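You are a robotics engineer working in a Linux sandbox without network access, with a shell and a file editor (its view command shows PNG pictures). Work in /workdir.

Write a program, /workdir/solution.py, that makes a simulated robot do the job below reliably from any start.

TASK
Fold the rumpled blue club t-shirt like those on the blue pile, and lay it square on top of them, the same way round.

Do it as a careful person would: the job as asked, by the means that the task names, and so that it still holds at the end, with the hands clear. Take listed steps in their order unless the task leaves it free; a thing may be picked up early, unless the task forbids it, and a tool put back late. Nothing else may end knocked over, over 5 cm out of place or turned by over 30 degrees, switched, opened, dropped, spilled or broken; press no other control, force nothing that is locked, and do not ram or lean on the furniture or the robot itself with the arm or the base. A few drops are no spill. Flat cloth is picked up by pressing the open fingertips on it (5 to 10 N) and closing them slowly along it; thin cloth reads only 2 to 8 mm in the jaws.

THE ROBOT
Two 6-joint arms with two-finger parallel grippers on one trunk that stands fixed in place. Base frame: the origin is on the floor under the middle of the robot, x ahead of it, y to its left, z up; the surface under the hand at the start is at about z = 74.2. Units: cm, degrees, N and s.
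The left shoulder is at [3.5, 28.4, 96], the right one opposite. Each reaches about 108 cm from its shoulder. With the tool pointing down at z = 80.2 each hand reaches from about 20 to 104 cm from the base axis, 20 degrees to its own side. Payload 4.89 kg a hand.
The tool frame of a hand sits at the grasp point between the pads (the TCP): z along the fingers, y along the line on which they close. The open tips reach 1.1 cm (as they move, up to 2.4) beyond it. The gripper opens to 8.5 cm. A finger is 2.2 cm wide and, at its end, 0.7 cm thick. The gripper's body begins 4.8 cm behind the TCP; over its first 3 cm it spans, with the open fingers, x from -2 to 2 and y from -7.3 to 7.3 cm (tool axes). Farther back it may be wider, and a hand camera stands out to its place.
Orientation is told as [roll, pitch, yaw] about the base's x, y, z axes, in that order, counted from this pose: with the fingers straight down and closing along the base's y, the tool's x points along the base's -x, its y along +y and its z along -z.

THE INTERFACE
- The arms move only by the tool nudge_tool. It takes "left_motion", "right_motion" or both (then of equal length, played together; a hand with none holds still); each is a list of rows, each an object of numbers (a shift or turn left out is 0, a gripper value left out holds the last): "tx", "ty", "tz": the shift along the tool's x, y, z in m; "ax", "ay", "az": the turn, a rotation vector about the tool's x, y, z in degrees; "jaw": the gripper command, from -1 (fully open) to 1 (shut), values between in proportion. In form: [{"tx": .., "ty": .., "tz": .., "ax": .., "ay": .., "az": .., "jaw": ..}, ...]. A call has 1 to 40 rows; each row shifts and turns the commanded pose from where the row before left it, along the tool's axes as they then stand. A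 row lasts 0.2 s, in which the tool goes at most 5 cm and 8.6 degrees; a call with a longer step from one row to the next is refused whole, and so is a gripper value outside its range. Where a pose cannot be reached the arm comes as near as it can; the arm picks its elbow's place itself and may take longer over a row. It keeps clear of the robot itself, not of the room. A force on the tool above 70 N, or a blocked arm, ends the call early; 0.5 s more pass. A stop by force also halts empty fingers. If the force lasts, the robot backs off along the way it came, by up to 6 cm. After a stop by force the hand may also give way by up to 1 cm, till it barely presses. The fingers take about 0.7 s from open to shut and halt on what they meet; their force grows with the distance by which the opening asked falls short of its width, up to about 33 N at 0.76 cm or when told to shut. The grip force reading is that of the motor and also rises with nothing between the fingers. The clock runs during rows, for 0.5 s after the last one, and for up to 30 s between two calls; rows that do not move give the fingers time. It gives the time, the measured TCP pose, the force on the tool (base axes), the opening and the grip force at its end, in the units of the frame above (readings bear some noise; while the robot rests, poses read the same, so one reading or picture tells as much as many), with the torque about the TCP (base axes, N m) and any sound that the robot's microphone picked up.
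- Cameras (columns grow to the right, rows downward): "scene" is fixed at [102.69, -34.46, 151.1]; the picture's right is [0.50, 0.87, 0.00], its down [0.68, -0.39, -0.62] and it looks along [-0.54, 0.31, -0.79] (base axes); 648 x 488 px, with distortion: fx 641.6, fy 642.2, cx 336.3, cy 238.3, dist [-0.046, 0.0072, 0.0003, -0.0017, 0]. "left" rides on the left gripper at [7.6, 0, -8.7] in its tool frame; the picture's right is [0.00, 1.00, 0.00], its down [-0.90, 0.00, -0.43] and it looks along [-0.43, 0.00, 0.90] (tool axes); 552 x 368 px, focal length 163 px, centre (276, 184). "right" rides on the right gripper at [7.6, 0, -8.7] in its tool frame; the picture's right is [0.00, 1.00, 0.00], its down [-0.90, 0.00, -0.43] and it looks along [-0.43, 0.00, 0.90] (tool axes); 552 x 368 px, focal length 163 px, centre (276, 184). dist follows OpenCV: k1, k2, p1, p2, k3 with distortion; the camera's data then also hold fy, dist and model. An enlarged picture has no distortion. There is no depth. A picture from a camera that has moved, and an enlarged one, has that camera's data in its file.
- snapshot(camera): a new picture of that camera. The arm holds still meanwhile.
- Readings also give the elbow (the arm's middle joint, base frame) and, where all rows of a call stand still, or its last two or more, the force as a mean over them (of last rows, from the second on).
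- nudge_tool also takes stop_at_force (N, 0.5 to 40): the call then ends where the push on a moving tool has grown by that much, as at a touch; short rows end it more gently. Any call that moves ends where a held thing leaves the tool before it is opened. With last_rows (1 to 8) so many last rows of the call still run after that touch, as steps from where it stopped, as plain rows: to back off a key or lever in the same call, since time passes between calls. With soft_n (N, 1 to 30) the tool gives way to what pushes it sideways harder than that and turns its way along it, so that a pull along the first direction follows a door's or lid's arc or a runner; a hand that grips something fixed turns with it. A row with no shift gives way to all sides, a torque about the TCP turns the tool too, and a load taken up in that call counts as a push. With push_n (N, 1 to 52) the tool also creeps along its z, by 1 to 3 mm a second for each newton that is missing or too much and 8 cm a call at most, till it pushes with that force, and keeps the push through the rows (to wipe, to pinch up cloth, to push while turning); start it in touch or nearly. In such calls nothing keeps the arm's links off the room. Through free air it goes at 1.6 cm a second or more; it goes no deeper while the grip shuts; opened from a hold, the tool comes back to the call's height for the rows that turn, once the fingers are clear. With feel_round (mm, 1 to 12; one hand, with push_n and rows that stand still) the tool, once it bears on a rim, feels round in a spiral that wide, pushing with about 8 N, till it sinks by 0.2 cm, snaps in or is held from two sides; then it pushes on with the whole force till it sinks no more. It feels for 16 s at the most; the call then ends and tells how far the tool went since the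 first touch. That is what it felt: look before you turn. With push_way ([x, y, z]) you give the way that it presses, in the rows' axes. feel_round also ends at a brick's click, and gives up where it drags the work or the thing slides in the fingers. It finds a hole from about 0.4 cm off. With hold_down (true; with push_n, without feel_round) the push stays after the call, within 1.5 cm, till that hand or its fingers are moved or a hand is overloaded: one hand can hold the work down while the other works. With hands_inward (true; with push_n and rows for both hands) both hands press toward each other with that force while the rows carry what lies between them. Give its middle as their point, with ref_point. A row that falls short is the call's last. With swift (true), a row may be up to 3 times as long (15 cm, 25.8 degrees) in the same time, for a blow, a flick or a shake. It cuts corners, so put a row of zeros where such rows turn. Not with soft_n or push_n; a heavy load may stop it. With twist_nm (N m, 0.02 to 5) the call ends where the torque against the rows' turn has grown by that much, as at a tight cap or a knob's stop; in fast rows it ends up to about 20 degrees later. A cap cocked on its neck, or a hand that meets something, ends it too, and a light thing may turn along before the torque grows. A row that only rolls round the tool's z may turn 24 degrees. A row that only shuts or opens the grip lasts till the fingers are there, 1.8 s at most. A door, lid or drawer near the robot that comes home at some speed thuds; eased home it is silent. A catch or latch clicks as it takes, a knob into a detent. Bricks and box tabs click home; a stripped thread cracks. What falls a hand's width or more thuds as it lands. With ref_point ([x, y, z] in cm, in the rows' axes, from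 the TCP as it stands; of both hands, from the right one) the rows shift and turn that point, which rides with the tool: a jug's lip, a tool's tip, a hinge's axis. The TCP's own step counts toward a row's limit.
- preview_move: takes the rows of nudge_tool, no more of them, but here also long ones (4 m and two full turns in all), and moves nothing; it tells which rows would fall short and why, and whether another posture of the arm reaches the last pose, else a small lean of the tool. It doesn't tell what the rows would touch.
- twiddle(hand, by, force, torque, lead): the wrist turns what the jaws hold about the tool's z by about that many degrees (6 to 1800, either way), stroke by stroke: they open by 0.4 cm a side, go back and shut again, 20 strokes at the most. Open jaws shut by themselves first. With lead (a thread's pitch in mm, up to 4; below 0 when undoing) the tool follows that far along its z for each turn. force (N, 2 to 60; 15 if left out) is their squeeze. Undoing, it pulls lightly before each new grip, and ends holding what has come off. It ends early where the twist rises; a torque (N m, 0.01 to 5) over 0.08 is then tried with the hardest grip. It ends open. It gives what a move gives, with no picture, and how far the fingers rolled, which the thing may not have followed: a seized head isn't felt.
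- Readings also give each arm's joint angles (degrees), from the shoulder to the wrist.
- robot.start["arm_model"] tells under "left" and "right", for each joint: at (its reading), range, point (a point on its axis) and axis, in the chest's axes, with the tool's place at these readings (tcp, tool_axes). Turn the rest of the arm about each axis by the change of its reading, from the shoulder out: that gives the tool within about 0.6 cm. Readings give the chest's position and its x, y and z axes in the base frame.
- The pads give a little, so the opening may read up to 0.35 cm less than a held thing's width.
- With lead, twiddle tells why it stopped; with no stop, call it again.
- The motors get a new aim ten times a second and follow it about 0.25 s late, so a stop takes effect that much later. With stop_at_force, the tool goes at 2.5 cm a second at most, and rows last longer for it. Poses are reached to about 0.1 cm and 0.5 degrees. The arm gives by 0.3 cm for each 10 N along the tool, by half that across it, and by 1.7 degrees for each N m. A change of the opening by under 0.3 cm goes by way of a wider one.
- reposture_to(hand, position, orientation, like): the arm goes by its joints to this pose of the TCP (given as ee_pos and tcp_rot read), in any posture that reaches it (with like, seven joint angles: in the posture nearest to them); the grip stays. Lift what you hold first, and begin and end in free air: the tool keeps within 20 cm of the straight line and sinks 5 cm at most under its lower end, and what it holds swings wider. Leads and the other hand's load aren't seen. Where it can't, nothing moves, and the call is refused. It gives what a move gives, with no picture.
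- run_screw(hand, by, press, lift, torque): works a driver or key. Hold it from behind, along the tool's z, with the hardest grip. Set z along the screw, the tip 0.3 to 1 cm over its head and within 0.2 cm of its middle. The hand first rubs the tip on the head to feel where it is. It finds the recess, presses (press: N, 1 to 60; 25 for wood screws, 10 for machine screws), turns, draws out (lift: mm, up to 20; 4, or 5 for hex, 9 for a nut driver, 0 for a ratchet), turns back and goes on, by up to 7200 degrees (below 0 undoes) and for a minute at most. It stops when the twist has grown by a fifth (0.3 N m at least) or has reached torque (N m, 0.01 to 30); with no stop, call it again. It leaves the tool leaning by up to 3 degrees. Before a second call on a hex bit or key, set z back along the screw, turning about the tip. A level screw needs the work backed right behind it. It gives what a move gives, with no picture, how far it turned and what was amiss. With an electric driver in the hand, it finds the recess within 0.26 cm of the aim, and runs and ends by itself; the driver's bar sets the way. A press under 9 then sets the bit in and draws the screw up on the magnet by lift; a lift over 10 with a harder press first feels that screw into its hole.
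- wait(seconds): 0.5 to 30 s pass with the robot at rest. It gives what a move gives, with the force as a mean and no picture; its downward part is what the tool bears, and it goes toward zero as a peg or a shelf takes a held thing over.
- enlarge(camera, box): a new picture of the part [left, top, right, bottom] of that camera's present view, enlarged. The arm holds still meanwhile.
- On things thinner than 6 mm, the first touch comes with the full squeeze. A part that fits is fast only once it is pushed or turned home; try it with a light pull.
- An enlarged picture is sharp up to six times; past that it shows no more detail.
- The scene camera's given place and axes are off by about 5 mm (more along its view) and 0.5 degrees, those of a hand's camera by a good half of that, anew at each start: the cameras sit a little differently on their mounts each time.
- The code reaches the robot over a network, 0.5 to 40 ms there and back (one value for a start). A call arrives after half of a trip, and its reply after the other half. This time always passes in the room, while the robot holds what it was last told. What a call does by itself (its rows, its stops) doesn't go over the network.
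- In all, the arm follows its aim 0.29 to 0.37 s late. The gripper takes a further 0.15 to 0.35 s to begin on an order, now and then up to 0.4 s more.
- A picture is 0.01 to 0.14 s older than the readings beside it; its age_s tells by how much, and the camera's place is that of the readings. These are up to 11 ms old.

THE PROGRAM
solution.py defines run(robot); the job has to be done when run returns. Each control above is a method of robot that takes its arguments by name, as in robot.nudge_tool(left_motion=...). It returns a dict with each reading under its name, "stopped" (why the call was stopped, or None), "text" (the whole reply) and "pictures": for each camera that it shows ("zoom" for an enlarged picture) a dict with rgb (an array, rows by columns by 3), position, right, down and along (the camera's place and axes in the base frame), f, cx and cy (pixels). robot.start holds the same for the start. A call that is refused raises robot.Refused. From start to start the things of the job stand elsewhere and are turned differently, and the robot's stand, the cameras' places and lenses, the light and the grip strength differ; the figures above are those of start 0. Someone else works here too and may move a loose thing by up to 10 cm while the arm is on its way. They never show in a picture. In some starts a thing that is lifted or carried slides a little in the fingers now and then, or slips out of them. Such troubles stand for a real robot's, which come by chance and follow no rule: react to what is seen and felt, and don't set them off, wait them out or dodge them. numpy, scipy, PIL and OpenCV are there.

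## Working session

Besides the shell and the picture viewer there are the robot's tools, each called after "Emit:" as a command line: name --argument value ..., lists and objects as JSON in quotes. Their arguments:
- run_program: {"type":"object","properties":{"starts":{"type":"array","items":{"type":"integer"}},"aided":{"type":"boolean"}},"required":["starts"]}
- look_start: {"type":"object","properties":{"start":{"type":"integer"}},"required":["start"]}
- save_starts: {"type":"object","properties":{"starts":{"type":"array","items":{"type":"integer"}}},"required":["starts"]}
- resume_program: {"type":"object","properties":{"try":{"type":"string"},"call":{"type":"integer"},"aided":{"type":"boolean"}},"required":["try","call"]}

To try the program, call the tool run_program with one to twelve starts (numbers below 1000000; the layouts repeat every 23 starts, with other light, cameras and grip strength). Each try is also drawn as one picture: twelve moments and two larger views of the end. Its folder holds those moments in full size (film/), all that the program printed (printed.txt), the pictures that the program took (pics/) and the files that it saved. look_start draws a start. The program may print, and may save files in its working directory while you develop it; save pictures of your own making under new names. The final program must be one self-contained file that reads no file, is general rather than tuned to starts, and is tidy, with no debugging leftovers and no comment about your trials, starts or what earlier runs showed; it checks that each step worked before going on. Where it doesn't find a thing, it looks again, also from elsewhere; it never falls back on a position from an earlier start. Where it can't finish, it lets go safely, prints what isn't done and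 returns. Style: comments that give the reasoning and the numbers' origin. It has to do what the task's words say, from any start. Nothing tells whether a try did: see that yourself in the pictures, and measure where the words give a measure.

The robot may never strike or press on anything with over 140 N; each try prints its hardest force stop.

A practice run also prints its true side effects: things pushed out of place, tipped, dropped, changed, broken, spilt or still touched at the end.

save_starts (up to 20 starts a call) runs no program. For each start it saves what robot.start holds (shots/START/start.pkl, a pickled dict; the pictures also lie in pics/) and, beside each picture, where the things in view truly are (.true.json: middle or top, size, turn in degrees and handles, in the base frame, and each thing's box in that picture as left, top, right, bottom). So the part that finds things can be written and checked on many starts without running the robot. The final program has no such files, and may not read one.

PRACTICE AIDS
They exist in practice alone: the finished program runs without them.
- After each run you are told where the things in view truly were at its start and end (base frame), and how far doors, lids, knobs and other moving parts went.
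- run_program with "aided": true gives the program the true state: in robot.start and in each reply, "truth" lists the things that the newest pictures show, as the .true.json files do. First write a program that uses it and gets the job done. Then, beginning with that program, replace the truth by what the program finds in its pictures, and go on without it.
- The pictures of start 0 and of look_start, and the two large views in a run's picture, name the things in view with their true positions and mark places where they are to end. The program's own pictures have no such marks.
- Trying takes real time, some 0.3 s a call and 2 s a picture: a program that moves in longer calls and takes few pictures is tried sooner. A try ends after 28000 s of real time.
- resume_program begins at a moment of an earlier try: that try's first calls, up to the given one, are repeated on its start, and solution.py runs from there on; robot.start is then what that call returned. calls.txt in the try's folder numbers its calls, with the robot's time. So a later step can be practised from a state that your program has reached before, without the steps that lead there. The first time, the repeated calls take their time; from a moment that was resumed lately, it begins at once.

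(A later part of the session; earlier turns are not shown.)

```bash
cd /workdir && cat src/a_head.py src/f_holds.py
```

```text
"""Fold the rumpled club t-shirt like those on the blue pile, and lay it square on top of them.

The shirts on the pile lie print up, with both sides tucked under and the lower half folded
beneath the chest. The loose shirt gets there by steps, each of which pinches it, lets it hang
and trails it down again:

    corner  from one corner, which shakes out any tangle and leaves a cone
    ends    from both ends of that cone, which leaves a single fold that can be recognised
    flank   from a cuff and the hem corner below it, which lays it flat and can turn it over
    crease  from the line of the first crease, so that this side comes to lie underneath
    tuck    the same for the other side, in a low arc that leaves the first as it is
    draw    lengthwise along the table, if the middle of the strip is out of reach
    stack   from the middle of the strip, which halves it, onto the pile

Before each step the hand cameras look at the pile and at the shirt, and the shirt's pattern is
fitted to what they see. That checks the last step and decides on the next. A last look checks the
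result; a shirt that does not lie square is taken off and folded anew.

Units are cm, degrees and N.
"""
import collections
import functools
import itertools

import cv2
import numpy as np
from scipy import ndimage, optimize
from scipy.spatial.transform import Rotation

HANDS = ("left", "right")
TABLE = 74.2                # height of the mat, as the task gives it
PILE_TOP = TABLE + 4.0      # two folded shirts of 2 cm each


def vec(*numbers):
    return np.array(numbers, float)


def unit(v):
    return v / max(np.linalg.norm(v), 1e-9)


def heading(degrees):
    a = np.radians(degrees)
    return np.stack([np.cos(a), np.sin(a)], -1)


def bearing(v):
    return np.degrees(np.arctan2(v[..., 1], v[..., 0]))


def wrap(degrees):
    return (degrees + 180) % 360 - 180


def across(v):
    """The vector turned a quarter turn to the left."""
    return np.stack([-v[..., 1], v[..., 0]], -1)


def turned(points, degrees):
    c, s = heading(degrees)
    return points @ np.array([[c, s], [-s, c]])


def length(v):
    return np.linalg.norm(v, axis=-1)


def at_height(points, z):
    return np.concatenate([points, np.full(points.shape[:-1] + (1,), z)], -1)


def grid(*axes):
    """All combinations of the given values, one to a row."""
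    return np.stack(np.meshgrid(*axes, indexing="ij"), -1).reshape(-1, len(axes)).astype(float)


class Mishap(Exception):
    """A step did not go as planned; the shirt has to be looked at again."""


class Stuck(Exception):
    """The job cannot go on."""
# ---------------------------------------------------------------- where to hold
# Costs are on one scale throughout: 1 is a slant of 20 degrees, 10 is hardly worth trying.

CARRY_REACH = 103.0         # from the first joint's axis, with the tool slanted outwards
LEAST_REACH = 34.0
# The cost of jaws that close along the hands' line, not across it. It matters most when the strip
# is halved: jaws 30 degrees askew shear its halves 2 cm against each other.
LOOSE, STRICT, STRICTEST = 1.5, 5.0, 25.0


def askew_cost(degrees, strictness):
    return strictness * (np.abs((degrees + 90) % 180 - 90) / 90) ** 1.5


def pinch_poses(bench, arm, point, line, strictness):
    """Poses that pinch at the point, and their costs. The tool slants only across the jaws,
    so that both fingertips bear."""
    turn, lean = grid(np.arange(-180, 180, 15), np.arange(-40, 41, 5)).T
    yaw = bearing(line) + turn
    way, slant = heading(yaw), np.radians(lean)[:, None]
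    # A slanted fingertip, 2.2 cm wide, touches with its trailing edge.
    place = point + way * 0.7 * np.tanh(4 * slant)
    height = arm.ground(point) + 1.1 * np.abs(np.sin(slant))
    poses = arm.unwound(np.c_[place, height, yaw, way * lean[:, None]])
    fingers = np.array([place + side * 3.7 * across(way) for side in (1, -1)])
    costs = (askew_cost(turn, strictness) + (lean / 20) ** 2
             + 4 * np.clip(bench.trespass(fingers).max(0) - bench.trespass(point), 0, 2))
    # At the pile's edge a finger would slip down the side and shove the pile. So the open jaws
    # keep off it, from their tips up to its height, unless they are well on top.
    off = np.array([bench.off_pile(place + side * across(way) + (edge - up * np.tan(slant)) * way)
                    for side, edge, up in grid([-3.5, 0, 3.5], [-1.1, 1.1], [0, PILE_TOP - TABLE])])
    clear = np.all(off > 0, 0) if arm.ground(point) == TABLE else np.all(off < -1, 0)
    good = clear & arm.fits(poses) & arm.fits(raised(poses, 2))
    return poses[good], costs[good]


def choose_grips(bench, points, strictness, end, turn, span=None):
    """Pinch poses by hand (or None) for these points by hand, and their cost. The wrists must
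    allow the cloth to be set down with the hands' middle at `end`, after this turn."""
    line = points["left"] - points["right"] if len(points) == 2 else vec(0, 0)
    spoke = turned(unit(line), turn) * (span or length(line)) / 2
    options = {}
    for hand, point in points.items():
        arm = bench.rig.arms[hand]
        poses, costs = pinch_poses(bench, arm, point, line, strictness)
        down = np.tile(arm.rough((end + arm.side * spoke)[None], TABLE + 6), (len(poses), 1))
        roll = poses[:, 3] + turn - down[:, 3]
        down[:, 3] += roll
        if len(poses):
            costs = costs + (roll / 150) ** 4 + 4 * ~arm.fits(down) + 4 * (np.abs(roll) > 155)
        options[hand] = poses, costs
    return bench.rig.best_pair(options)


# Points of the pattern to pinch, about 2 cm within its edges.
CUFF, CORNER = vec(9.8, 20.0), vec(-20.2, 13.7)
HALFWAY = NECK - PACK[0]                    # where the pile's shirts are folded across
# A tucked flap swings until its weight hangs beneath the pinch, so the strip is lifted this far
# within its creases.
INSET = 4.8
# How deep the cloth hangs: from one corner, two opposite ones, a flank and a crease line.
CONE, DIAGONAL, FROM_FLANK, FROM_CREASE = 46.0, 31.0, 38.0, 31.0
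ENDS_SPAN = 48.0
GATHERED = 2.5      # drawn cloth comes farther than the hands, by what the pinch has gathered
# The way of the hands that tuck the second side, as (inwards, up): high enough for the 14 cm
# of flap to hang, and back to where they began, which pulls the cloth flat again.
ARC = [(4, 6), (9, 11), (13, 13), (7, 7.8), (3, 3.8), (-0.5, 1.2)]


def flank_hold(side):
    return np.array([CUFF, CORNER]) * [1, side]


def crease_hold(side):
    return np.array([(17.6, CREASE), (HEM + 2, CREASE)]) * [1, side]


def end_hold(end):
    return np.array([(17.6 if end > 0 else HEM + 2, side * (CREASE - 2.5)) for side in (1, -1)])


def hanging(left, right):
    """For the shirt held at these two points of the pattern: a function that gives other
    points as (how far below the hands' line, how far towards the left hand), and the `sense`
    of the lays that leave it face up."""
    middle, line = (left + right) / 2, unit(left - right)
    hang = lambda points: np.stack([np.abs((points - middle) @ across(line)),
                                    (points - middle) @ line], -1)
    return hang, np.sign(across(line) @ -middle)


class Lays:
    """Ways to trail a hanging cloth onto the table: where the hands' middle ends, in which
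    direction they move, and what that costs. With `sense` 1 the left hand is on the left of
    that direction. Cloth is given as (how far behind the hands, how far towards the left one)."""

    def __init__(self, ends, ways, sense, costs):
        self.ends, self.ways, self.sense, self.costs = ends, ways, sense, costs
        self.lines = sense * across(ways)

    def place(self, points):
        points = np.atleast_2d(points)
        return (self.ends[..., None, :] - points[:, :1] * self.ways[..., None, :]
                + points[:, 1:] * self.lines[..., None, :])

    def some(self, which):
        return Lays(self.ends[which], self.ways[which], self.sense, self.costs[which])

    def charged(self, cost):
        """With a further cost, and without those that are then far dearer than the best."""
        costs = self.costs + cost(self)
        return Lays(self.ends, self.ways, self.sense, costs).some(costs < costs.min() + 25)

    def best_by_direction(self):
        order = np.argsort(self.costs)
        return self.some(order[np.unique(bearing(self.ways[order]).round(), return_index=True)[1]])

    def before(self, back):
        """Where the hands' middle is this far from the end. Before the table's front edge the
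        cloth hangs free, so they need go no farther."""
        return np.maximum(self.ends - back * self.ways, [-RIM - 2, -np.inf])

    def stations(self, depth, turn, span):
        """Forward as fast as down, so that the cloth neither piles up nor slides, and a few
        centimetres farther to pull it straight."""
        descent = [(depth + 5, depth + 7), (depth + 4, depth + 2), (8, 6), (0, 1.2)]
        if self.ways[0] > 0:        # the way bends where the hands pass the front edge
            back = (self.ends[0] + RIM + 2) / self.ways[0]
            if 10 < back < depth + 2:
                descent.insert(2, (back, back - 2))
        return [(self.before(back), TABLE + height, turn, span) for back, height in descent]


class Planner:
    """Where to lay the shirt down so that both hands can do all the steps that follow. The
    shoulders are 84 cm apart and the mat lies off to one side, so such places are scarce."""

    def __init__(self, bench):
        self.bench, self.rig = bench, bench.rig
        self.left = bearing(self.rig.turn[:, 1])

    def turn(self, start, end):
        """From one direction of the hands' line to another, without crossing the arms."""
        return wrap(bearing(end) - self.left) - wrap(bearing(start) - self.left)

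    def turn_cost(self, start, end):
        turn = np.abs(self.turn(start, end))
        return turn / 90 + np.maximum(turn - 100, 0) / 5

    def reach(self, hand, points, z):
        """Mild when the arm is stretched, steep when the points are too far or too near."""
        arm = self.rig.arms[hand]
        far = arm.stretch(points, z)
        return ((np.maximum(far - 93, 0) / 10) ** 2 + np.maximum(far - CARRY_REACH, 0) ** 2
                + np.maximum(LEAST_REACH - arm.distance(points), 0) ** 2)

    def both_reach(self, points):
        """The same for each pair of points on the table, the first with the left hand."""
        return sum(self.reach(hand, points[:, k], TABLE) for k, hand in enumerate(HANDS))

    def crowding(self, left, right, z):
        """For the arms' being close; slanting the tools apart wins about 5 cm."""
        poses = [self.rig.arms[h].rough(points, z) for h, points in zip(HANDS, (left, right))]
        crossed = np.abs(wrap(bearing(left - right) - self.left))
        return ((np.maximum(APART - self.rig.gap(*poses), 0) / 2) ** 2
                + (np.maximum(crossed - 90, 0) / 8) ** 2)

    def pinch(self, hand, points, lines, strictness):
        """An estimate of the cost that pinch_poses finds. The upright tool reaches 89 cm, and
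        each degree of outward slant adds 0.42 cm."""
        arm = self.rig.arms[hand]
        askew = np.arange(0, 91, 15)[:, None]
        off = np.abs(wrap(2 * (bearing(points - arm.root[:2]) - bearing(lines)))) / 2
        gain = 0.42 * np.cos(np.radians(np.maximum(off - askew, 0))) + 0.01
        lean = np.maximum(arm.distance(points) - 89, 0) / gain
        costs = askew_cost(askew, strictness) + (lean / 20) ** 2 + np.maximum(lean - 33, 0) ** 2 / 8
        return (costs.min(0) + np.maximum(LEAST_REACH - arm.distance(points), 0) ** 2
                + np.maximum(2 - points[:, 0], 0) ** 2
                + 10 * np.maximum(3.5 - self.bench.off_pile(points), 0) ** 2)

    def pair(self, points, strictness):
        """For pinching each pair of points, the first with the left hand."""
        left, right = points[:, 0], points[:, 1]
        costs = (self.pinch("left", left, left - right, strictness)
                 + self.pinch("right", right, left - right, strictness))
        likely = costs < 30
        if likely.any():
            costs[likely] += self.crowding(left[likely], right[likely], TABLE)
        return costs

    def spill(self, points):
        """For cloth outside the free room, or so near the pile that it may land on it. A little
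        may hang over the front edge."""
        overhang = np.maximum(-RIM - points[..., 0], 0)
        trespass = self.bench.trespass(np.maximum(points, [0, -np.inf]))
        close = np.clip(4 - self.bench.off_pile(points).min(-1), 0, 4)
        return (np.mean(4 * trespass ** 2 + 0.25 * overhang ** 2, -1) + trespass.max(-1) ** 2
                + 0.2 * close ** 2)

    def lays(self, hands, sense, outline, depth, later):
        """The best lay in each direction, for hands that hold the cloth at these places."""
        options = grid(np.arange(0, 56, 1.5), np.arange(-54, 20, 1.5), np.arange(0, 360, 10))
        lays = Lays(options[:, :2], heading(options[:, 2]), sense, np.zeros(len(options)))
        at = lambda lays, hand, back: lays.before(back) + hands[hand] * lays.lines
        for hand in hands:
            lays = lays.charged(lambda lays: (
                self.reach(hand, at(lays, hand, 0), TABLE)
                + self.bench.trespass(at(lays, hand, 0)) ** 2
                + 0.3 * self.bench.hemmed_in(at(lays, hand, 0)) ** 2
                + 0.1 * self.reach(hand, at(lays, hand, depth), TABLE + depth)))
        if len(hands) == 2:     # the fold between them, which the release brushes 1.5 cm on
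            outline = np.vstack([outline, grid([-1.5], np.linspace(*hands.values(), 11)[1:-1])])
        lays = lays.charged(lambda lays: self.spill(lays.place(outline)))
        if len(hands) == 2:
            for back, weight in ((0, 1), (depth / 2, 0.5), (depth, 0.25)):
                lays = lays.charged(lambda lays: weight * self.crowding(
                    at(lays, "left", back), at(lays, "right", back), TABLE + back))
        return lays.charged(later).best_by_direction()

    def then(self, points, strictness, lays):
        """For pinching these pairs of points and going on to the best of those lays."""
        turns = self.turn_cost((points[:, 0] - points[:, 1])[:, None], lays.lines)
        return self.pair(points, strictness) + np.min(lays.costs + turns, 1)

    @functools.cache
    def close_pinch(self, x, y, angle):
        """For the grips that halve a strip, with the hands' middle and line given. The hands are
        so close together then that no estimate will do."""
        pile, spoke = self.bench.pile, (CREASE - INSET) * heading(angle)
        turn = self.turn(spoke, across(heading(pile.angle)))
        points = dict(left=vec(x, y) + spoke, right=vec(x, y) - spoke)
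        return choose_grips(self.bench, points, STRICTEST, pile.place([HALFWAY, 0]), turn)[1]

    def halving(self, place, so_far, shift=0):
        """The costs so far, with those for lifting the strip by its middle and turning it to the
        pile. `place` tells where points of the pattern lie, and the strip is first drawn `shift`
        towards its collar. Only the promising places are worked out."""
        points = place(grid([HALFWAY + shift], vec(1, -1) * (CREASE - INSET + 1)))
        lines = points[:, 0] - points[:, 1]
        # Nearer than 7 cm, a strip that lies partly on the pile is still on its way up there.
        costs = (so_far + np.sum(np.maximum(7 - self.bench.off_pile(points), 0) ** 2, 1)
                 + self.turn_cost(lines, across(heading(self.bench.pile.angle))))
        least = costs + self.both_reach(points)
        totals = least + 40
        for k in np.argsort(least):
            if least[k] > min(totals.min() + 4, 45):
                break
            # The strip may lie a little to either side. A coarse grid lets results be reused.
            middles = 2 * np.round((points[k].mean(0) + np.outer([-1, 1], unit(lines[k]))) / 2)
            angle = 5 * round(bearing(lines[k]) / 5)
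            grips = np.mean([min(self.close_pinch(*middle, angle), 40) for middle in middles])
            totals[k] = costs[k] + grips - 2        # even the best of these grips cost 3.4
        return totals

    def finishing(self, place, so_far):
        """The same by (shift, order of the hands) for first drawing the strip lengthwise by one
        end, if need be over the pile, and by None for halving it where it lies."""
        costs = {None: self.halving(place, so_far)}
        for end, order in itertools.product((1, -1), repeat=2):
            hold = end_hold(end)[::order]
            first = so_far + 6 + self.pair(place(hold), LOOSE)
            for shift in end * np.arange(8, 23, 2) if first.min() < costs[None].min() else ():
                ends = place(hold + [shift, 0])
                stray = np.minimum(self.bench.trespass(ends), self.bench.off_pile(ends).clip(0))
                costs[shift, order] = self.halving(
                    place, first + self.both_reach(ends) + np.sum(stray ** 2, 1), shift)
        return costs

    @functools.cache
    def crease_lays(self, side, order):
        """For the shirt held by a crease line: the other side is tucked next, and then the
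        strip is halved. With `order` 1 the left hand has the collar's end."""
        held = crease_hold(side)[::order]
        hang, sense = hanging(*held)

        def later(lays):
            place = lambda points: lays.place(hang(points))
            other, top = place(crease_hold(-side)), place(crease_hold(-side) + [0, side * 12])
            costs = np.min([self.pair(other[:, ::k], STRICT) + 0.3 * self.both_reach(top[:, ::k])
                            for k in (1, -1)], 0)
            # The strip comes to lie about 1.5 cm farther on, since the release brushes it.
            strip = lambda points: place(points) + 1.5 * lays.ways[:, None]
            return np.min(list(self.finishing(strip, lays.costs + costs).values()), 0) - lays.costs

        return self.pair_lays(held, sense, FROM_CREASE, later)

    @functools.cache
    def orders(self):
        """The orders of the hands that lead on well. Where one arm barely reaches the mat, the
        strip can be halved with square jaws only if its collar points one way."""
        costs = {k: min(self.crease_lays(s, k).costs.min() for s in (1, -1)) for k in (1, -1)}
        return [k for k in costs if costs[k] < min(costs.values()) + 10]

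    def creasing(self, place):
        """For taking either crease line of a face-up shirt, and all that follows."""
        return np.min([self.then(place(crease_hold(s)[::k]), STRICT, self.crease_lays(s, k))
                       for s in (1, -1) for k in self.orders()], 0)

    @functools.cache
    def flank_lays(self, side, order, face_up):
        """For the shirt held by a flank. Face up, a crease line is taken next; face down, a
        flank once more."""
        held = flank_hold(side)[::order]
        hang, sense = hanging(*held)

        def later(lays):
            place = lambda points: lays.place(hang(points))
            if face_up:
                return self.creasing(place)
            costs = [self.then(place(flank_hold(s)[::k]), LOOSE, self.flank_lays(s, k, True))
                     for s in (1, -1) for k in self.orders()]
            return 10 + np.min(costs, 0)

        return self.pair_lays(held, sense if face_up else -sense, FROM_FLANK, later)

    def pair_lays(self, held, sense, depth, later):
        span = length(held[0] - held[1])
        return self.lays(dict(left=span / 2, right=-span / 2), sense,
                         hanging(*held)[0](PATTERN.edge[::5]), depth, later)

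    @functools.cache
    def ends_lays(self, sense):
        """For the shirt held by two opposite corners. One of them and a corner that hangs
        down are taken next."""
        half = ENDS_SPAN / 2
        outline = np.array([(depth, side * (half + 1 - depth / 4))
                            for depth in range(0, 33, 8) for side in (-1, 1)])
        holds = [np.array([(1, half), (26, 5)]), np.array([(26, -5), (1, -half)])]

        def later(lays):
            costs = np.minimum([self.pair(lays.place(hold), LOOSE) for hold in holds], 15)
            return 0.5 * (costs.min(0) + costs.mean(0))

        return self.lays(dict(left=half, right=-half), sense, outline, DIAGONAL, later)

    @functools.cache
    def cone_lays(self, hand):
        """For the shirt held by one corner: a cone about 22 cm wide, whose ends are taken next."""
        cone = np.array([(depth, side * (2 + depth / 5))
                         for depth in range(0, 49, 8) for side in (-1, 1)])

        def later(lays):
            holds = [lays.place([(1, 0), (CONE - 1, side)]) for side in (-7, 7)]
            costs = np.min([sum(self.pair(hold[:, ::k], LOOSE) / 2 for hold in holds)
                            + self.turn_cost(k * lays.ways, heading(self.left))
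                            for k in (1, -1)], 0)
            # Should it slip from that one hand, it is to fall on the table.
            nearest = np.minimum(lays.ends, lays.ends - (CONE + 5) * lays.ways)[:, 0]
            return costs + np.maximum(6 - nearest, 0)

        return self.lays({hand: 0}, 1, cone, CONE, later)

    def corner_lays(self, hand, end):
        """The same for a corner of the collar's half (`end` 1), of the hem's (-1) or an unknown
        one (0). Only in this step can the shirt be turned end for end."""
        lays = self.cone_lays(hand)
        order = end * np.sign(lays.ways @ heading(self.left))
        return lays.charged(lambda _: 15 * ~np.isin(order, [0, *self.orders()]))
```

```bash
cd /workdir && cat src/b_arms.py src/g_hands.py
```

```text
# ---------------------------------------------------------------- the arms
# A pose is [x, y, z, yaw, lean x, lean y]: the point between the shut fingertips, the turn of
# the upright tool, and how far the fingers then slant towards x and y. Such poses can be
# blended linearly. The jaws close across the yaw; the camera sits against it.

TIP = 2.4                               # shut fingertips beyond the TCP
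UPRIGHT = np.diag([-1.0, 1.0, -1.0])    # the tool's axes at no turn
CAMERA = vec(7.6, 0, -8.7 - TIP)        # from the fingertips, in tool axes
# From robot.start["arm_model"]: upper arm, forearm, side step, wrist, wrist to fingertips.
UPPER, FORE, OFFSET, WRIST, TOOL = 42.5, 39.2, 13.4, 10.0, 24.2 + TIP
SPAN = (20.0, UPPER + FORE - 1.2)       # shoulder to wrist, short of folded up and of straight
# Corners of the gripper's body, of the camera and of the flange, from the fingertips.
SHELL = np.vstack([grid([-2, 2], [-5, 5], [-7.2]), grid([10], [-2.5, 2.5], [-9.5, -13]),
                   grid([-4.5, 4.5], [-4.5, 4.5], [-14])])
# Balls on the hand, and the radii of all balls from the shoulder out. They hold the room that
# the robot itself keeps between its arms, as preview_move reports it.
ON_HAND = np.array([[0, 0, -21], [0, 0, -15], [0, 0, -9.5], [0, 0, -3.5], CAMERA])
RADII = np.float32([7.5, 7, 6.5, 8, 9.7, 8.7, 7.5, 5.8, 5.8, 5.8, 5.8, 6, 5.5, 5.7, 5.5,
                    4.8, 4.8, 5, 3.3, 4])
APART = 1.8                             # the robot refuses a move from 1.3 between the balls
LEANS = np.vstack([size * heading(np.arange(count) * 360 / count) for size, count
                   in ((0, 1), (10, 6), (20, 8), (30, 12), (40, 12), (50, 12), (60, 12))])


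def room_between(left, right):
    """The least distance between two sets of balls."""
    squares = (np.sum(left ** 2, -1)[..., None] + np.sum(right ** 2, -1)[..., None, :]
               - 2 * left @ np.swapaxes(right, -1, -2))
    return np.min(np.sqrt(np.maximum(squares, 0)) - RADII[:, None] - RADII, (-1, -2))


def tool_axes(poses):
    poses = np.atleast_2d(poses)
    zero = np.zeros(len(poses))
    lean = Rotation.from_rotvec(np.c_[poses[:, 5], -poses[:, 4], zero], degrees=True)
    yaw = Rotation.from_rotvec(np.c_[zero, zero, poses[:, 3]], degrees=True)
    return (lean * yaw).as_matrix() @ UPRIGHT


def raised(pose, by):
    return pose + vec(0, 0, by, 0, 0, 0)


class Arm:
    """What one arm can reach, worked out for many poses at once."""

    def __init__(self, side, root):
        self.side, self.root = side, root
        self.ground = lambda points: TABLE

    def distance(self, points):
        return length(points[..., :2] - self.root[:2])

    def solve(self, poses):
        """The elbow-up posture for each pose, and whether it is within the joints' ranges."""
        poses = np.atleast_2d(poses)
        axes = tool_axes(poses)
        tool = axes[:, :, 2]
        hub = poses[:, :3] - TOOL * tool - self.root
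        radius = np.maximum(length(hub[:, :2]), OFFSET + 1e-6)
        swing = bearing(hub) + self.side * np.degrees(np.arcsin(OFFSET / radius))
        out = np.c_[heading(swing), np.zeros(len(poses))]
        link = np.cross(tool, np.c_[across(out), np.zeros(len(poses))])
        bent = length(link)             # near 0 the wrist is singular
        link /= np.maximum(bent, 1e-6)[:, None]
        wrist = hub - WRIST * link
        ahead = np.sum(wrist * out, 1)
        span = np.hypot(ahead, wrist[:, 2])
        cosine = (span ** 2 + UPPER ** 2 - FORE ** 2) / (2 * span * UPPER)
        lift = np.arctan2(wrist[:, 2], ahead) + np.arccos(np.clip(cosine, -1, 1))
        up = vec(0, 0, 1)
        elbow = UPPER * (np.cos(lift)[:, None] * out + np.sin(lift)[:, None] * up)
        fore_end = ahead[:, None] * out + wrist[:, 2:] * up
        joints = np.stack([elbow, fore_end, wrist, hub], 1) + self.root
        # The last joint's turn, counted on past 180 degrees as the pose's yaw is.
        roll = np.degrees(np.arctan2(np.sum(np.cross(link, axes[:, :, 0]) * tool, 1),
                                     -np.sum(link * axes[:, :, 0], 1)))
        rough = poses[:, 3] - self.facing(poses)
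        roll = rough + wrap(roll - rough)
        within = ((span > SPAN[0]) & (span < SPAN[1]) & (ahead > 8) & (radius > OFFSET + 6)
                  & (bent > 0.35) & (np.abs(roll) < 168))
        return axes, joints, within

    def facing(self, poses):
        """The yaw at which the last joint stands about in the middle of its range."""
        return bearing(poses[..., :2] - self.root[:2]) + self.side * 12

    def unwound(self, poses):
        """The same poses, with the yaw counted from that middle."""
        poses = np.array(poses, float)
        middle = self.facing(poses)
        poses[..., 3] = middle + wrap(poses[..., 3] - middle)
        return poses

    def fits(self, poses):
        """Within reach, with the gripper's body and camera clear of the table and the pile."""
        poses = np.atleast_2d(poses)
        axes, _, within = self.solve(poses)
        shell = poses[:, None, :3] + np.einsum("nij,kj->nki", axes, SHELL)
        return within & np.all(shell[..., 2] > self.ground(shell[..., :2]) + 1.2, 1)

    def slants(self, pose):
        """The slants with which the fingertips can be at the pose's place, and their costs:
        best are a small one and the pose's own."""
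        leans = np.vstack([pose[4:], turned(LEANS, bearing(pose[:2] - self.root[:2]))])
        poses = np.c_[np.tile(pose[:4], (len(leans), 1)), leans]
        middle = self.facing(pose)
        poses[:, 3] = np.clip(pose[3], middle - 155, middle + 155)
        # Slanted jaws need more height to open.
        lowest = self.ground(pose[:2]) + 1 + 1.2 * np.sin(np.radians(length(leans)))
        poses[:, 2] = np.maximum(pose[2], lowest)
        costs = (length(leans) / 30) ** 2 + (length(leans - pose[4:]) / 20) ** 2
        good = self.fits(poses)
        return poses[good], costs[good]

    def reaching(self, pose):
        """The pose, slanted as its reach needs, and failing that drawn in or pushed out."""
        out = unit(pose[:2] - self.root[:2])
        for shift in sorted(range(-40, 25, 2), key=abs):
            poses, costs = self.slants(pose + vec(*shift * out, 0, 0, 0, 0))
            if len(poses):
                return poses[0] if self.fits(pose)[0] else poses[np.argmin(costs)]
        raise Mishap("a pose is out of reach")

    def stretch(self, points, z):
        """The distance at table height that is as hard to reach as these points at height z."""
        return self.distance(points) + 0.4 * max(z - 90, 0)

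    def rough(self, points, z):
        """Poses at these points with about the outward slant that their distance needs."""
        lean = np.interp(self.stretch(points, z), [88, 95, 100, 104, 107], [0, 14, 27, 40, 55])
        return np.c_[points, np.full(len(points), z), self.facing(points),
                     lean[:, None] * heading(bearing(points - self.root[:2]))]

    def balls(self, poses):
        """Centres of the balls that cover the arm, for each pose."""
        poses = np.atleast_2d(poses)
        axes, joints, _ = self.solve(poses)
        elbow, fore_end, wrist, hub = np.moveaxis(joints, 1, 0)
        # The upper arm lies as far to the side of the forearm as the wrist does.
        inward = at_height(-self.side * OFFSET * across(heading(bearing(fore_end - self.root))), 0)
        links = ([self.root + inward + k * (elbow - self.root) for k in np.linspace(0, 1, 6)]
                 + [elbow + k * (fore_end - elbow) for k in np.linspace(0, 1, 6)]
                 + [(fore_end + wrist) / 2, wrist, hub])
        hand = poses[:, None, :3] + np.einsum("nij,kj->nki", axes, ON_HAND)
        return np.float32(np.concatenate([np.stack(links, 1), hand], 1))


class Rig:
    """The robot's arms and cameras, in a working frame that can be laid on the mat."""

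    def __init__(self, robot):
        self.robot, self.reading = robot, robot.start
        self.opening = {h: robot.start[h + "_grip_width"] for h in HANDS}
        self.set_frame(vec(0, 0), 0)

    def set_frame(self, origin, angle):
        self.origin = vec(*origin, 0)
        self.turn = Rotation.from_euler("z", -angle, degrees=True).as_matrix()
        start = self.robot.start
        self.arms = {}
        for hand, side in zip(HANDS, (1, -1)):
            root = vec(*start["chest position"]) + start["arm_model"][hand]["point"][0]
            self.arms[hand] = Arm(side, self.local(root))
        self.aim = {h: self.arms[h].unwound(self.measured(h)) for h in HANDS}

    def local(self, point):
        return self.turn @ (np.asarray(point, float) - self.origin)

    def measured(self, hand):
        turn = Rotation.from_euler("xyz", self.reading[hand + "_tcp_rot"], degrees=True)
        axes = self.turn @ turn.as_matrix() @ UPRIGHT
        tool = axes[:, 2]
        lean = unit(tool[:2]) * np.degrees(np.arccos(np.clip(-tool[2], -1, 1)))
        upright = Rotation.from_rotvec([-lean[1], lean[0], 0], degrees=True).as_matrix() @ axes
        return vec(*self.local(self.reading[hand + "_ee_pos"]) + TIP * tool,
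                   bearing(-upright[:, 0]), *lean)

    def force(self, hand):
        return self.turn @ self.reading[hand + "_wrist_force"]

    def width(self, hand):
        return self.reading[hand + "_grip_width"]

    def idle(self, hand):
        """Beside the trunk and well above the table, out of the other hand's view and way."""
        arm = self.arms[hand]
        place = self.local([38, 56 * arm.side, 108])
        return arm.unwound(vec(*place, bearing(self.turn[:, 0]), 0, 0))

    def gap(self, left, right):
        """The least room between the two arms, for each pair of poses."""
        return room_between(self.arms["left"].balls(left), self.arms["right"].balls(right))

    def best_pair(self, options):
        """From poses and costs by hand, the cheapest that keep the arms apart, and their cost.
        A hand that is not named is idle."""
        sets = [options.get(h) or (self.idle(h)[None], np.zeros(1)) for h in HANDS]
        costs = sets[0][1][:, None] + sets[1][1]
        best = None, np.inf
        if costs.size:
            left, right = (self.arms[h].balls(poses) for h, (poses, _) in zip(HANDS, sets))
            order = np.argsort(costs, axis=None)[:6000]
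            for batch in np.split(order, [4, 60, 400, 1500, 3000]):
                if not len(batch) or costs.flat[batch[0]] >= best[1]:
                    break
                i, j = np.unravel_index(batch, costs.shape)
                room = room_between(left[i], right[j])
                # Some room to spare is wanted for the way there.
                tight = 0.12 * np.maximum(6 - room, 0) ** 2
                totals = np.where(room < APART, np.inf, costs[i, j] + tight)
                k = np.argmin(totals)
                if totals[k] < best[1]:
                    poses = dict(left=sets[0][0][i[k]], right=sets[1][0][j[k]])
                    best = {h: poses[h] for h in options}, totals[k]
        return best

    def together(self, wanted):
        """The wanted poses, slanted so that they are within reach and apart, and failing that
        all shifted alike. Also gives the length of that shift."""
        for size in (0, 1.5, 3, 5, 8, 12, 17, 23):
            found = [self.best_pair({h: self.arms[h].slants(pose + vec(*shift, 0, 0, 0, 0))
                                     for h, pose in wanted.items()})
                     for shift in size * heading(np.arange(0, 360, 45 if size else 360))]
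            poses, _ = min(found, key=lambda pair: pair[1])
            if poses:
                return poses, size
        raise Mishap("the hands cannot be there together")

    def sweep(self, poses, stations):
        """The poses that take one hand, or two as if joined by a bar, through stations:
        (middle, height, turn from now, span or None). Also gives a cost for all that had to
        be slanted or shifted. Long stretches are divided, so that a turn goes round."""
        places = np.array([pose[:2] for pose in poses.values()])
        middle = places.mean(0)
        spokes = dict(zip(poses, (0.5 * unit(place - middle) for place in places)))
        yaws = {h: pose[3] for h, pose in poses.items()}
        last = vec(*middle, np.mean([pose[2] for pose in poses.values()]), 0,
                   length(places[0] - places[-1]))
        path, cost = [], 0.0
        for place, z, turn, span in stations:
            station = vec(*place, z, turn, span or last[4])
            pieces = max(length(station[:3] - last[:3]) / 14.5, abs(station[3] - last[3]) / 17)
            for state in np.linspace(last, station, int(pieces) + 2)[1:]:
                wanted = {h: vec(*state[:2] + turned(spokes[h], state[3]) * state[4], state[2],
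                                 yaws[h] + state[3], *turned(pose[4:], state[3] - last[3]))
                          for h, pose in poses.items()}
                before, (poses, shift) = poses, self.together(wanted)
                halfway = {h: (before[h] + poses[h]) / 2 for h in poses}
                if len(poses) == 2 and self.gap(**halfway)[0] < APART:
                    path.append(self.together(halfway)[0])
                    cost += 1
                path.append(poses)
                # High up a shift does no harm; low down it moves the cloth on the table.
                cost += shift * np.interp(state[2] - TABLE, [8, 35], [1, 0.1])
                cost += 0.1 * sum((length(pose[4:]) / 30) ** 2 for pose in poses.values())
                last = state
        return path, cost

    def rows(self, hand, start, end, count, opening):
        poses = np.linspace(start, end, count + 1)
        axes = tool_axes(poses)
        shifts = np.diff(poses[:, :3] - TIP * axes[:, :, 2], axis=0) / 100
        shifts = np.einsum("nji,nj->ni", axes[:-1], shifts)
        turns = Rotation.from_matrix(axes[:-1].transpose(0, 2, 1) @ axes[1:]).as_rotvec(True)
        rows = [dict(zip(("tx", "ty", "tz", "ax", "ay", "az"), map(float, row)))
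                for row in np.c_[shifts, turns].round(6)]
        opening = self.opening[hand] if opening is None else opening
        for row, width in zip(rows, np.linspace(self.opening[hand], opening, count + 1)[1:]):
            row["jaw"] = float(np.clip(1 - width / 4.25, -1, 1))
        self.opening[hand] = opening
        return rows

    def move(self, *legs, **options):
        """Play legs in one go. A leg gives poses by hand, and may give "opening" (of these
        hands' jaws, in cm), "step" (cm a row) and "rows" (the least number of them).
        Returns why the robot stopped early, if it did."""
        hands = [h for h in HANDS if any(h in leg for leg in legs)]
        rows = {h: [] for h in hands}
        for leg in legs:
            ends = {h: leg.get(h, self.aim[h]) for h in hands}
            count = leg.get("rows", 1)
            for hand, end in ends.items():
                change = end - self.aim[hand]
                turn = abs(change[3]) + length(change[4:])
                shift = length(change[:3]) + TIP * np.radians(length(change[4:]))
                count = max(count, int(np.ceil(max(shift / leg.get("step", 4.9), turn / 8.5))))
            for hand, end in ends.items():
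                opening = leg.get("opening") if hand in leg else None
                rows[hand] += self.rows(hand, self.aim[hand], end, count, opening)
                self.aim[hand] = end
        for first in range(0, len(rows[hands[0]]), 40):
            motions = {h + "_motion": rows[h][first:first + 40] for h in hands}
            try:
                self.reading = self.robot.nudge_tool(**motions, **options)
            except self.robot.Refused as refusal:
                self.reading = dict(self.reading, stopped=f"refused: {refusal}")
            if self.reading["stopped"]:
                break
        dev_move(self, hands, len(rows[hands[0]]), options)  # DEV
        stopped = self.reading["stopped"]
        for hand in hands:
            pose, aim = self.measured(hand), self.aim[hand]
            pose[3] = aim[3] + wrap(pose[3] - aim[3])
            if not stopped and length(pose[:3] - aim[:3]) > 2.0:
                stopped = "fell short"
            # Rows are relative, so small errors add up; only a loaded arm is off its aim.
            if stopped or "push_n" in options or length(self.force(hand)) < 2.5:
                self.aim[hand] = pose
        return stopped

    def route(self, hand, end):
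        """Waypoints through free air: up, across and down."""
        arm, start = self.arms[hand], self.aim[hand]
        ends = np.array([start, end])
        ends[:, 2] = np.maximum(ends[:, 2], TABLE + 10)     # over the pile and the heap
        return np.array([start] + [arm.reaching(p) for p in np.linspace(*ends, 5)] + [end])

    def travel(self, ends, opening=None, detour=True):
        """Empty hands to their poses: together if they keep apart, else one after the other,
        else by way of their idle places."""
        routes = {h: self.route(h, ends[h]) if h in ends else np.tile(self.aim[h], (7, 1))
                  for h in HANDS}
        left, right = routes["left"], routes["right"]
        stay = lambda pose: np.tile(pose, (6, 1))
        orders = [(left, right),
                  (np.vstack([left, stay(left[-1])]), np.vstack([stay(right[0]), right])),
                  (np.vstack([stay(left[0]), left]), np.vstack([right, stay(right[-1])]))]
        dense = lambda poses: np.linspace(poses[:-1], poses[1:], 4)[1:].reshape(-1, 6)
        rooms = [min(self.gap(dense(a), dense(b)).min(), APART) for a, b in orders]
        if max(rooms) < 0.5 and detour and len(ends) == 2:
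            self.travel({h: self.idle(h) for h in HANDS}, detour=False)
            return self.travel(ends, opening, detour=False)
        if max(rooms) < min(-1, self.gap(left[0], right[0])[0] - 1):
            raise Mishap("the arms would meet")
        poses = dict(zip(HANDS, orders[int(np.argmax(rooms))]))
        legs = [{h: poses[h][k] for h in ends} for k in range(1, len(poses["left"]))
                if any(length(poses[h][k] - poses[h][k - 1]) > 0.01 for h in ends)]
        legs = legs or [dict(ends)]
        legs[min(1, len(legs) - 1)]["opening"] = opening
        stopped = self.move(*legs)
        if stopped:
            raise Mishap("on the way: " + stopped)

    def part(self):
        """Step the arms apart; once they are close, the robot refuses any way that is not."""
        steps = np.diag([3.0, 3, 3, 15, 8, 8])
        steps = np.vstack([steps, -steps[[0, 1, 3, 4, 5]]])     # any way but down
        for _ in range(4):
            if self.gap(**self.aim)[0] > APART + 4:
                break
            near = {h: self.aim[h] + steps for h in HANDS}
            left, right = (np.vstack([self.aim[h], near[h][self.arms[h].fits(near[h])]])
                           for h in HANDS)
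            room = room_between(self.arms["left"].balls(left)[:, None],
                                self.arms["right"].balls(right))
            i, j = np.unravel_index(np.argmax(room), room.shape)
            self.move(dict(left=left[i], right=right[j]))

    def camera(self, picture):
        """A picture with its camera's place and axes in the working frame."""
        axes = {k: self.turn @ picture[k] for k in ("right", "down", "along")}
        return dict(picture, position=self.local(picture["position"]), **axes)
# ---------------------------------------------------------------- handling cloth

PRESS = 8.0         # N on the open fingertips; the task asks for 5 to 10
# Openings to pinch with. The narrow one tends to take the top of two sheets alone, the wide one
# gathers all layers. The gathered ridge holds half the opening's length of cloth.
NARROW, WIDE = 3.8, 5.0
HELD = 0.1          # cm: cloth reads 0.2 to 0.8 in the jaws, empty jaws read 0


class Hands:
    """Pinching, carrying and letting go."""

    def __init__(self, rig):
        self.rig = rig
        self.holding = []
        self.let_go = []        # where the cloth was last released

    def go(self, *legs, **options):
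        stopped = self.rig.move(*legs, **options)
        if stopped:
            raise Mishap(stopped)

    def check(self):
        empty = [h for h in self.holding if self.rig.width(h) < HELD]
        if empty:
            raise Mishap(f"nothing in the {empty[0]} hand")

    def poses(self):
        return {h: self.rig.aim[h] for h in self.holding}

    def middle(self):
        return np.mean([pose[:2] for pose in self.poses().values()], 0)

    def bar(self):
        """From the right hand to the left."""
        return self.rig.aim["left"][:2] - self.rig.aim["right"][:2]

    def pinch(self, grips, opening):
        """Press the open fingertips on the cloth, close them along it, and lift a little."""
        rig = self.rig
        at = lambda z, **more: dict({h: raised(pose, z) for h, pose in grips.items()}, **more)
        above = at(10)
        if (not all(rig.arms[h].fits(pose)[0] for h, pose in above.items())
                or len(above) == 2 and rig.gap(**above)[0] < APART):
            above, _ = rig.together(above)
        rig.travel({h: above.get(h, rig.idle(h)) for h in HANDS}, opening)
        self.go(at(2), at(0.6, step=1))
        self.holding = list(grips)
        self.go(at(0.6, rows=4), at(0.6, opening=0, rows=3), push_n=PRESS)
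        self.go(at(2, step=1))
        self.check()

    def carry(self, stations, step=4.9):
        path, _ = self.rig.sweep(self.poses(), stations)
        self.go(*[dict(poses, step=step) for poses in path])
        self.check()

    def stretch(self, most):
        """Draw the hands apart until the cloth between them is just taut."""
        to = lambda span: self.rig.sweep(
            self.poses(), [(self.middle(), self.rig.aim["left"][2], 0, span)])[0]
        if most - length(self.bar()) > 0.5:
            taut = self.rig.move(*to(most), stop_at_force=2.5)
            self.check()
            if taut:        # the stop comes 0.3 s late, that is 0.8 cm a hand
                self.go(*to(length(self.bar()) - 1.0))
        dev("span", length(self.bar()))  # DEV

    def keep(self, hand):
        """Leave the cloth to this hand alone."""
        for other in set(self.holding) - {hand}:
            self.go({other: self.rig.aim[other], "opening": 3.5})
            self.rig.travel({other: self.rig.idle(other)})
        self.holding = [hand]

    def release(self, way):
        """Open, and brush the pinched ridge outwards while rising."""
        poses, self.holding = self.poses(), []
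        self.let_go = [pose[:2] for pose in poses.values()]
        away = lambda z: self.rig.together(
            {h: pose + vec(*1.5 * way, z, 0, 0, 0) for h, pose in poses.items()})[0]
        self.go(dict(poses, opening=3.5), away(0.5), away(8))
```

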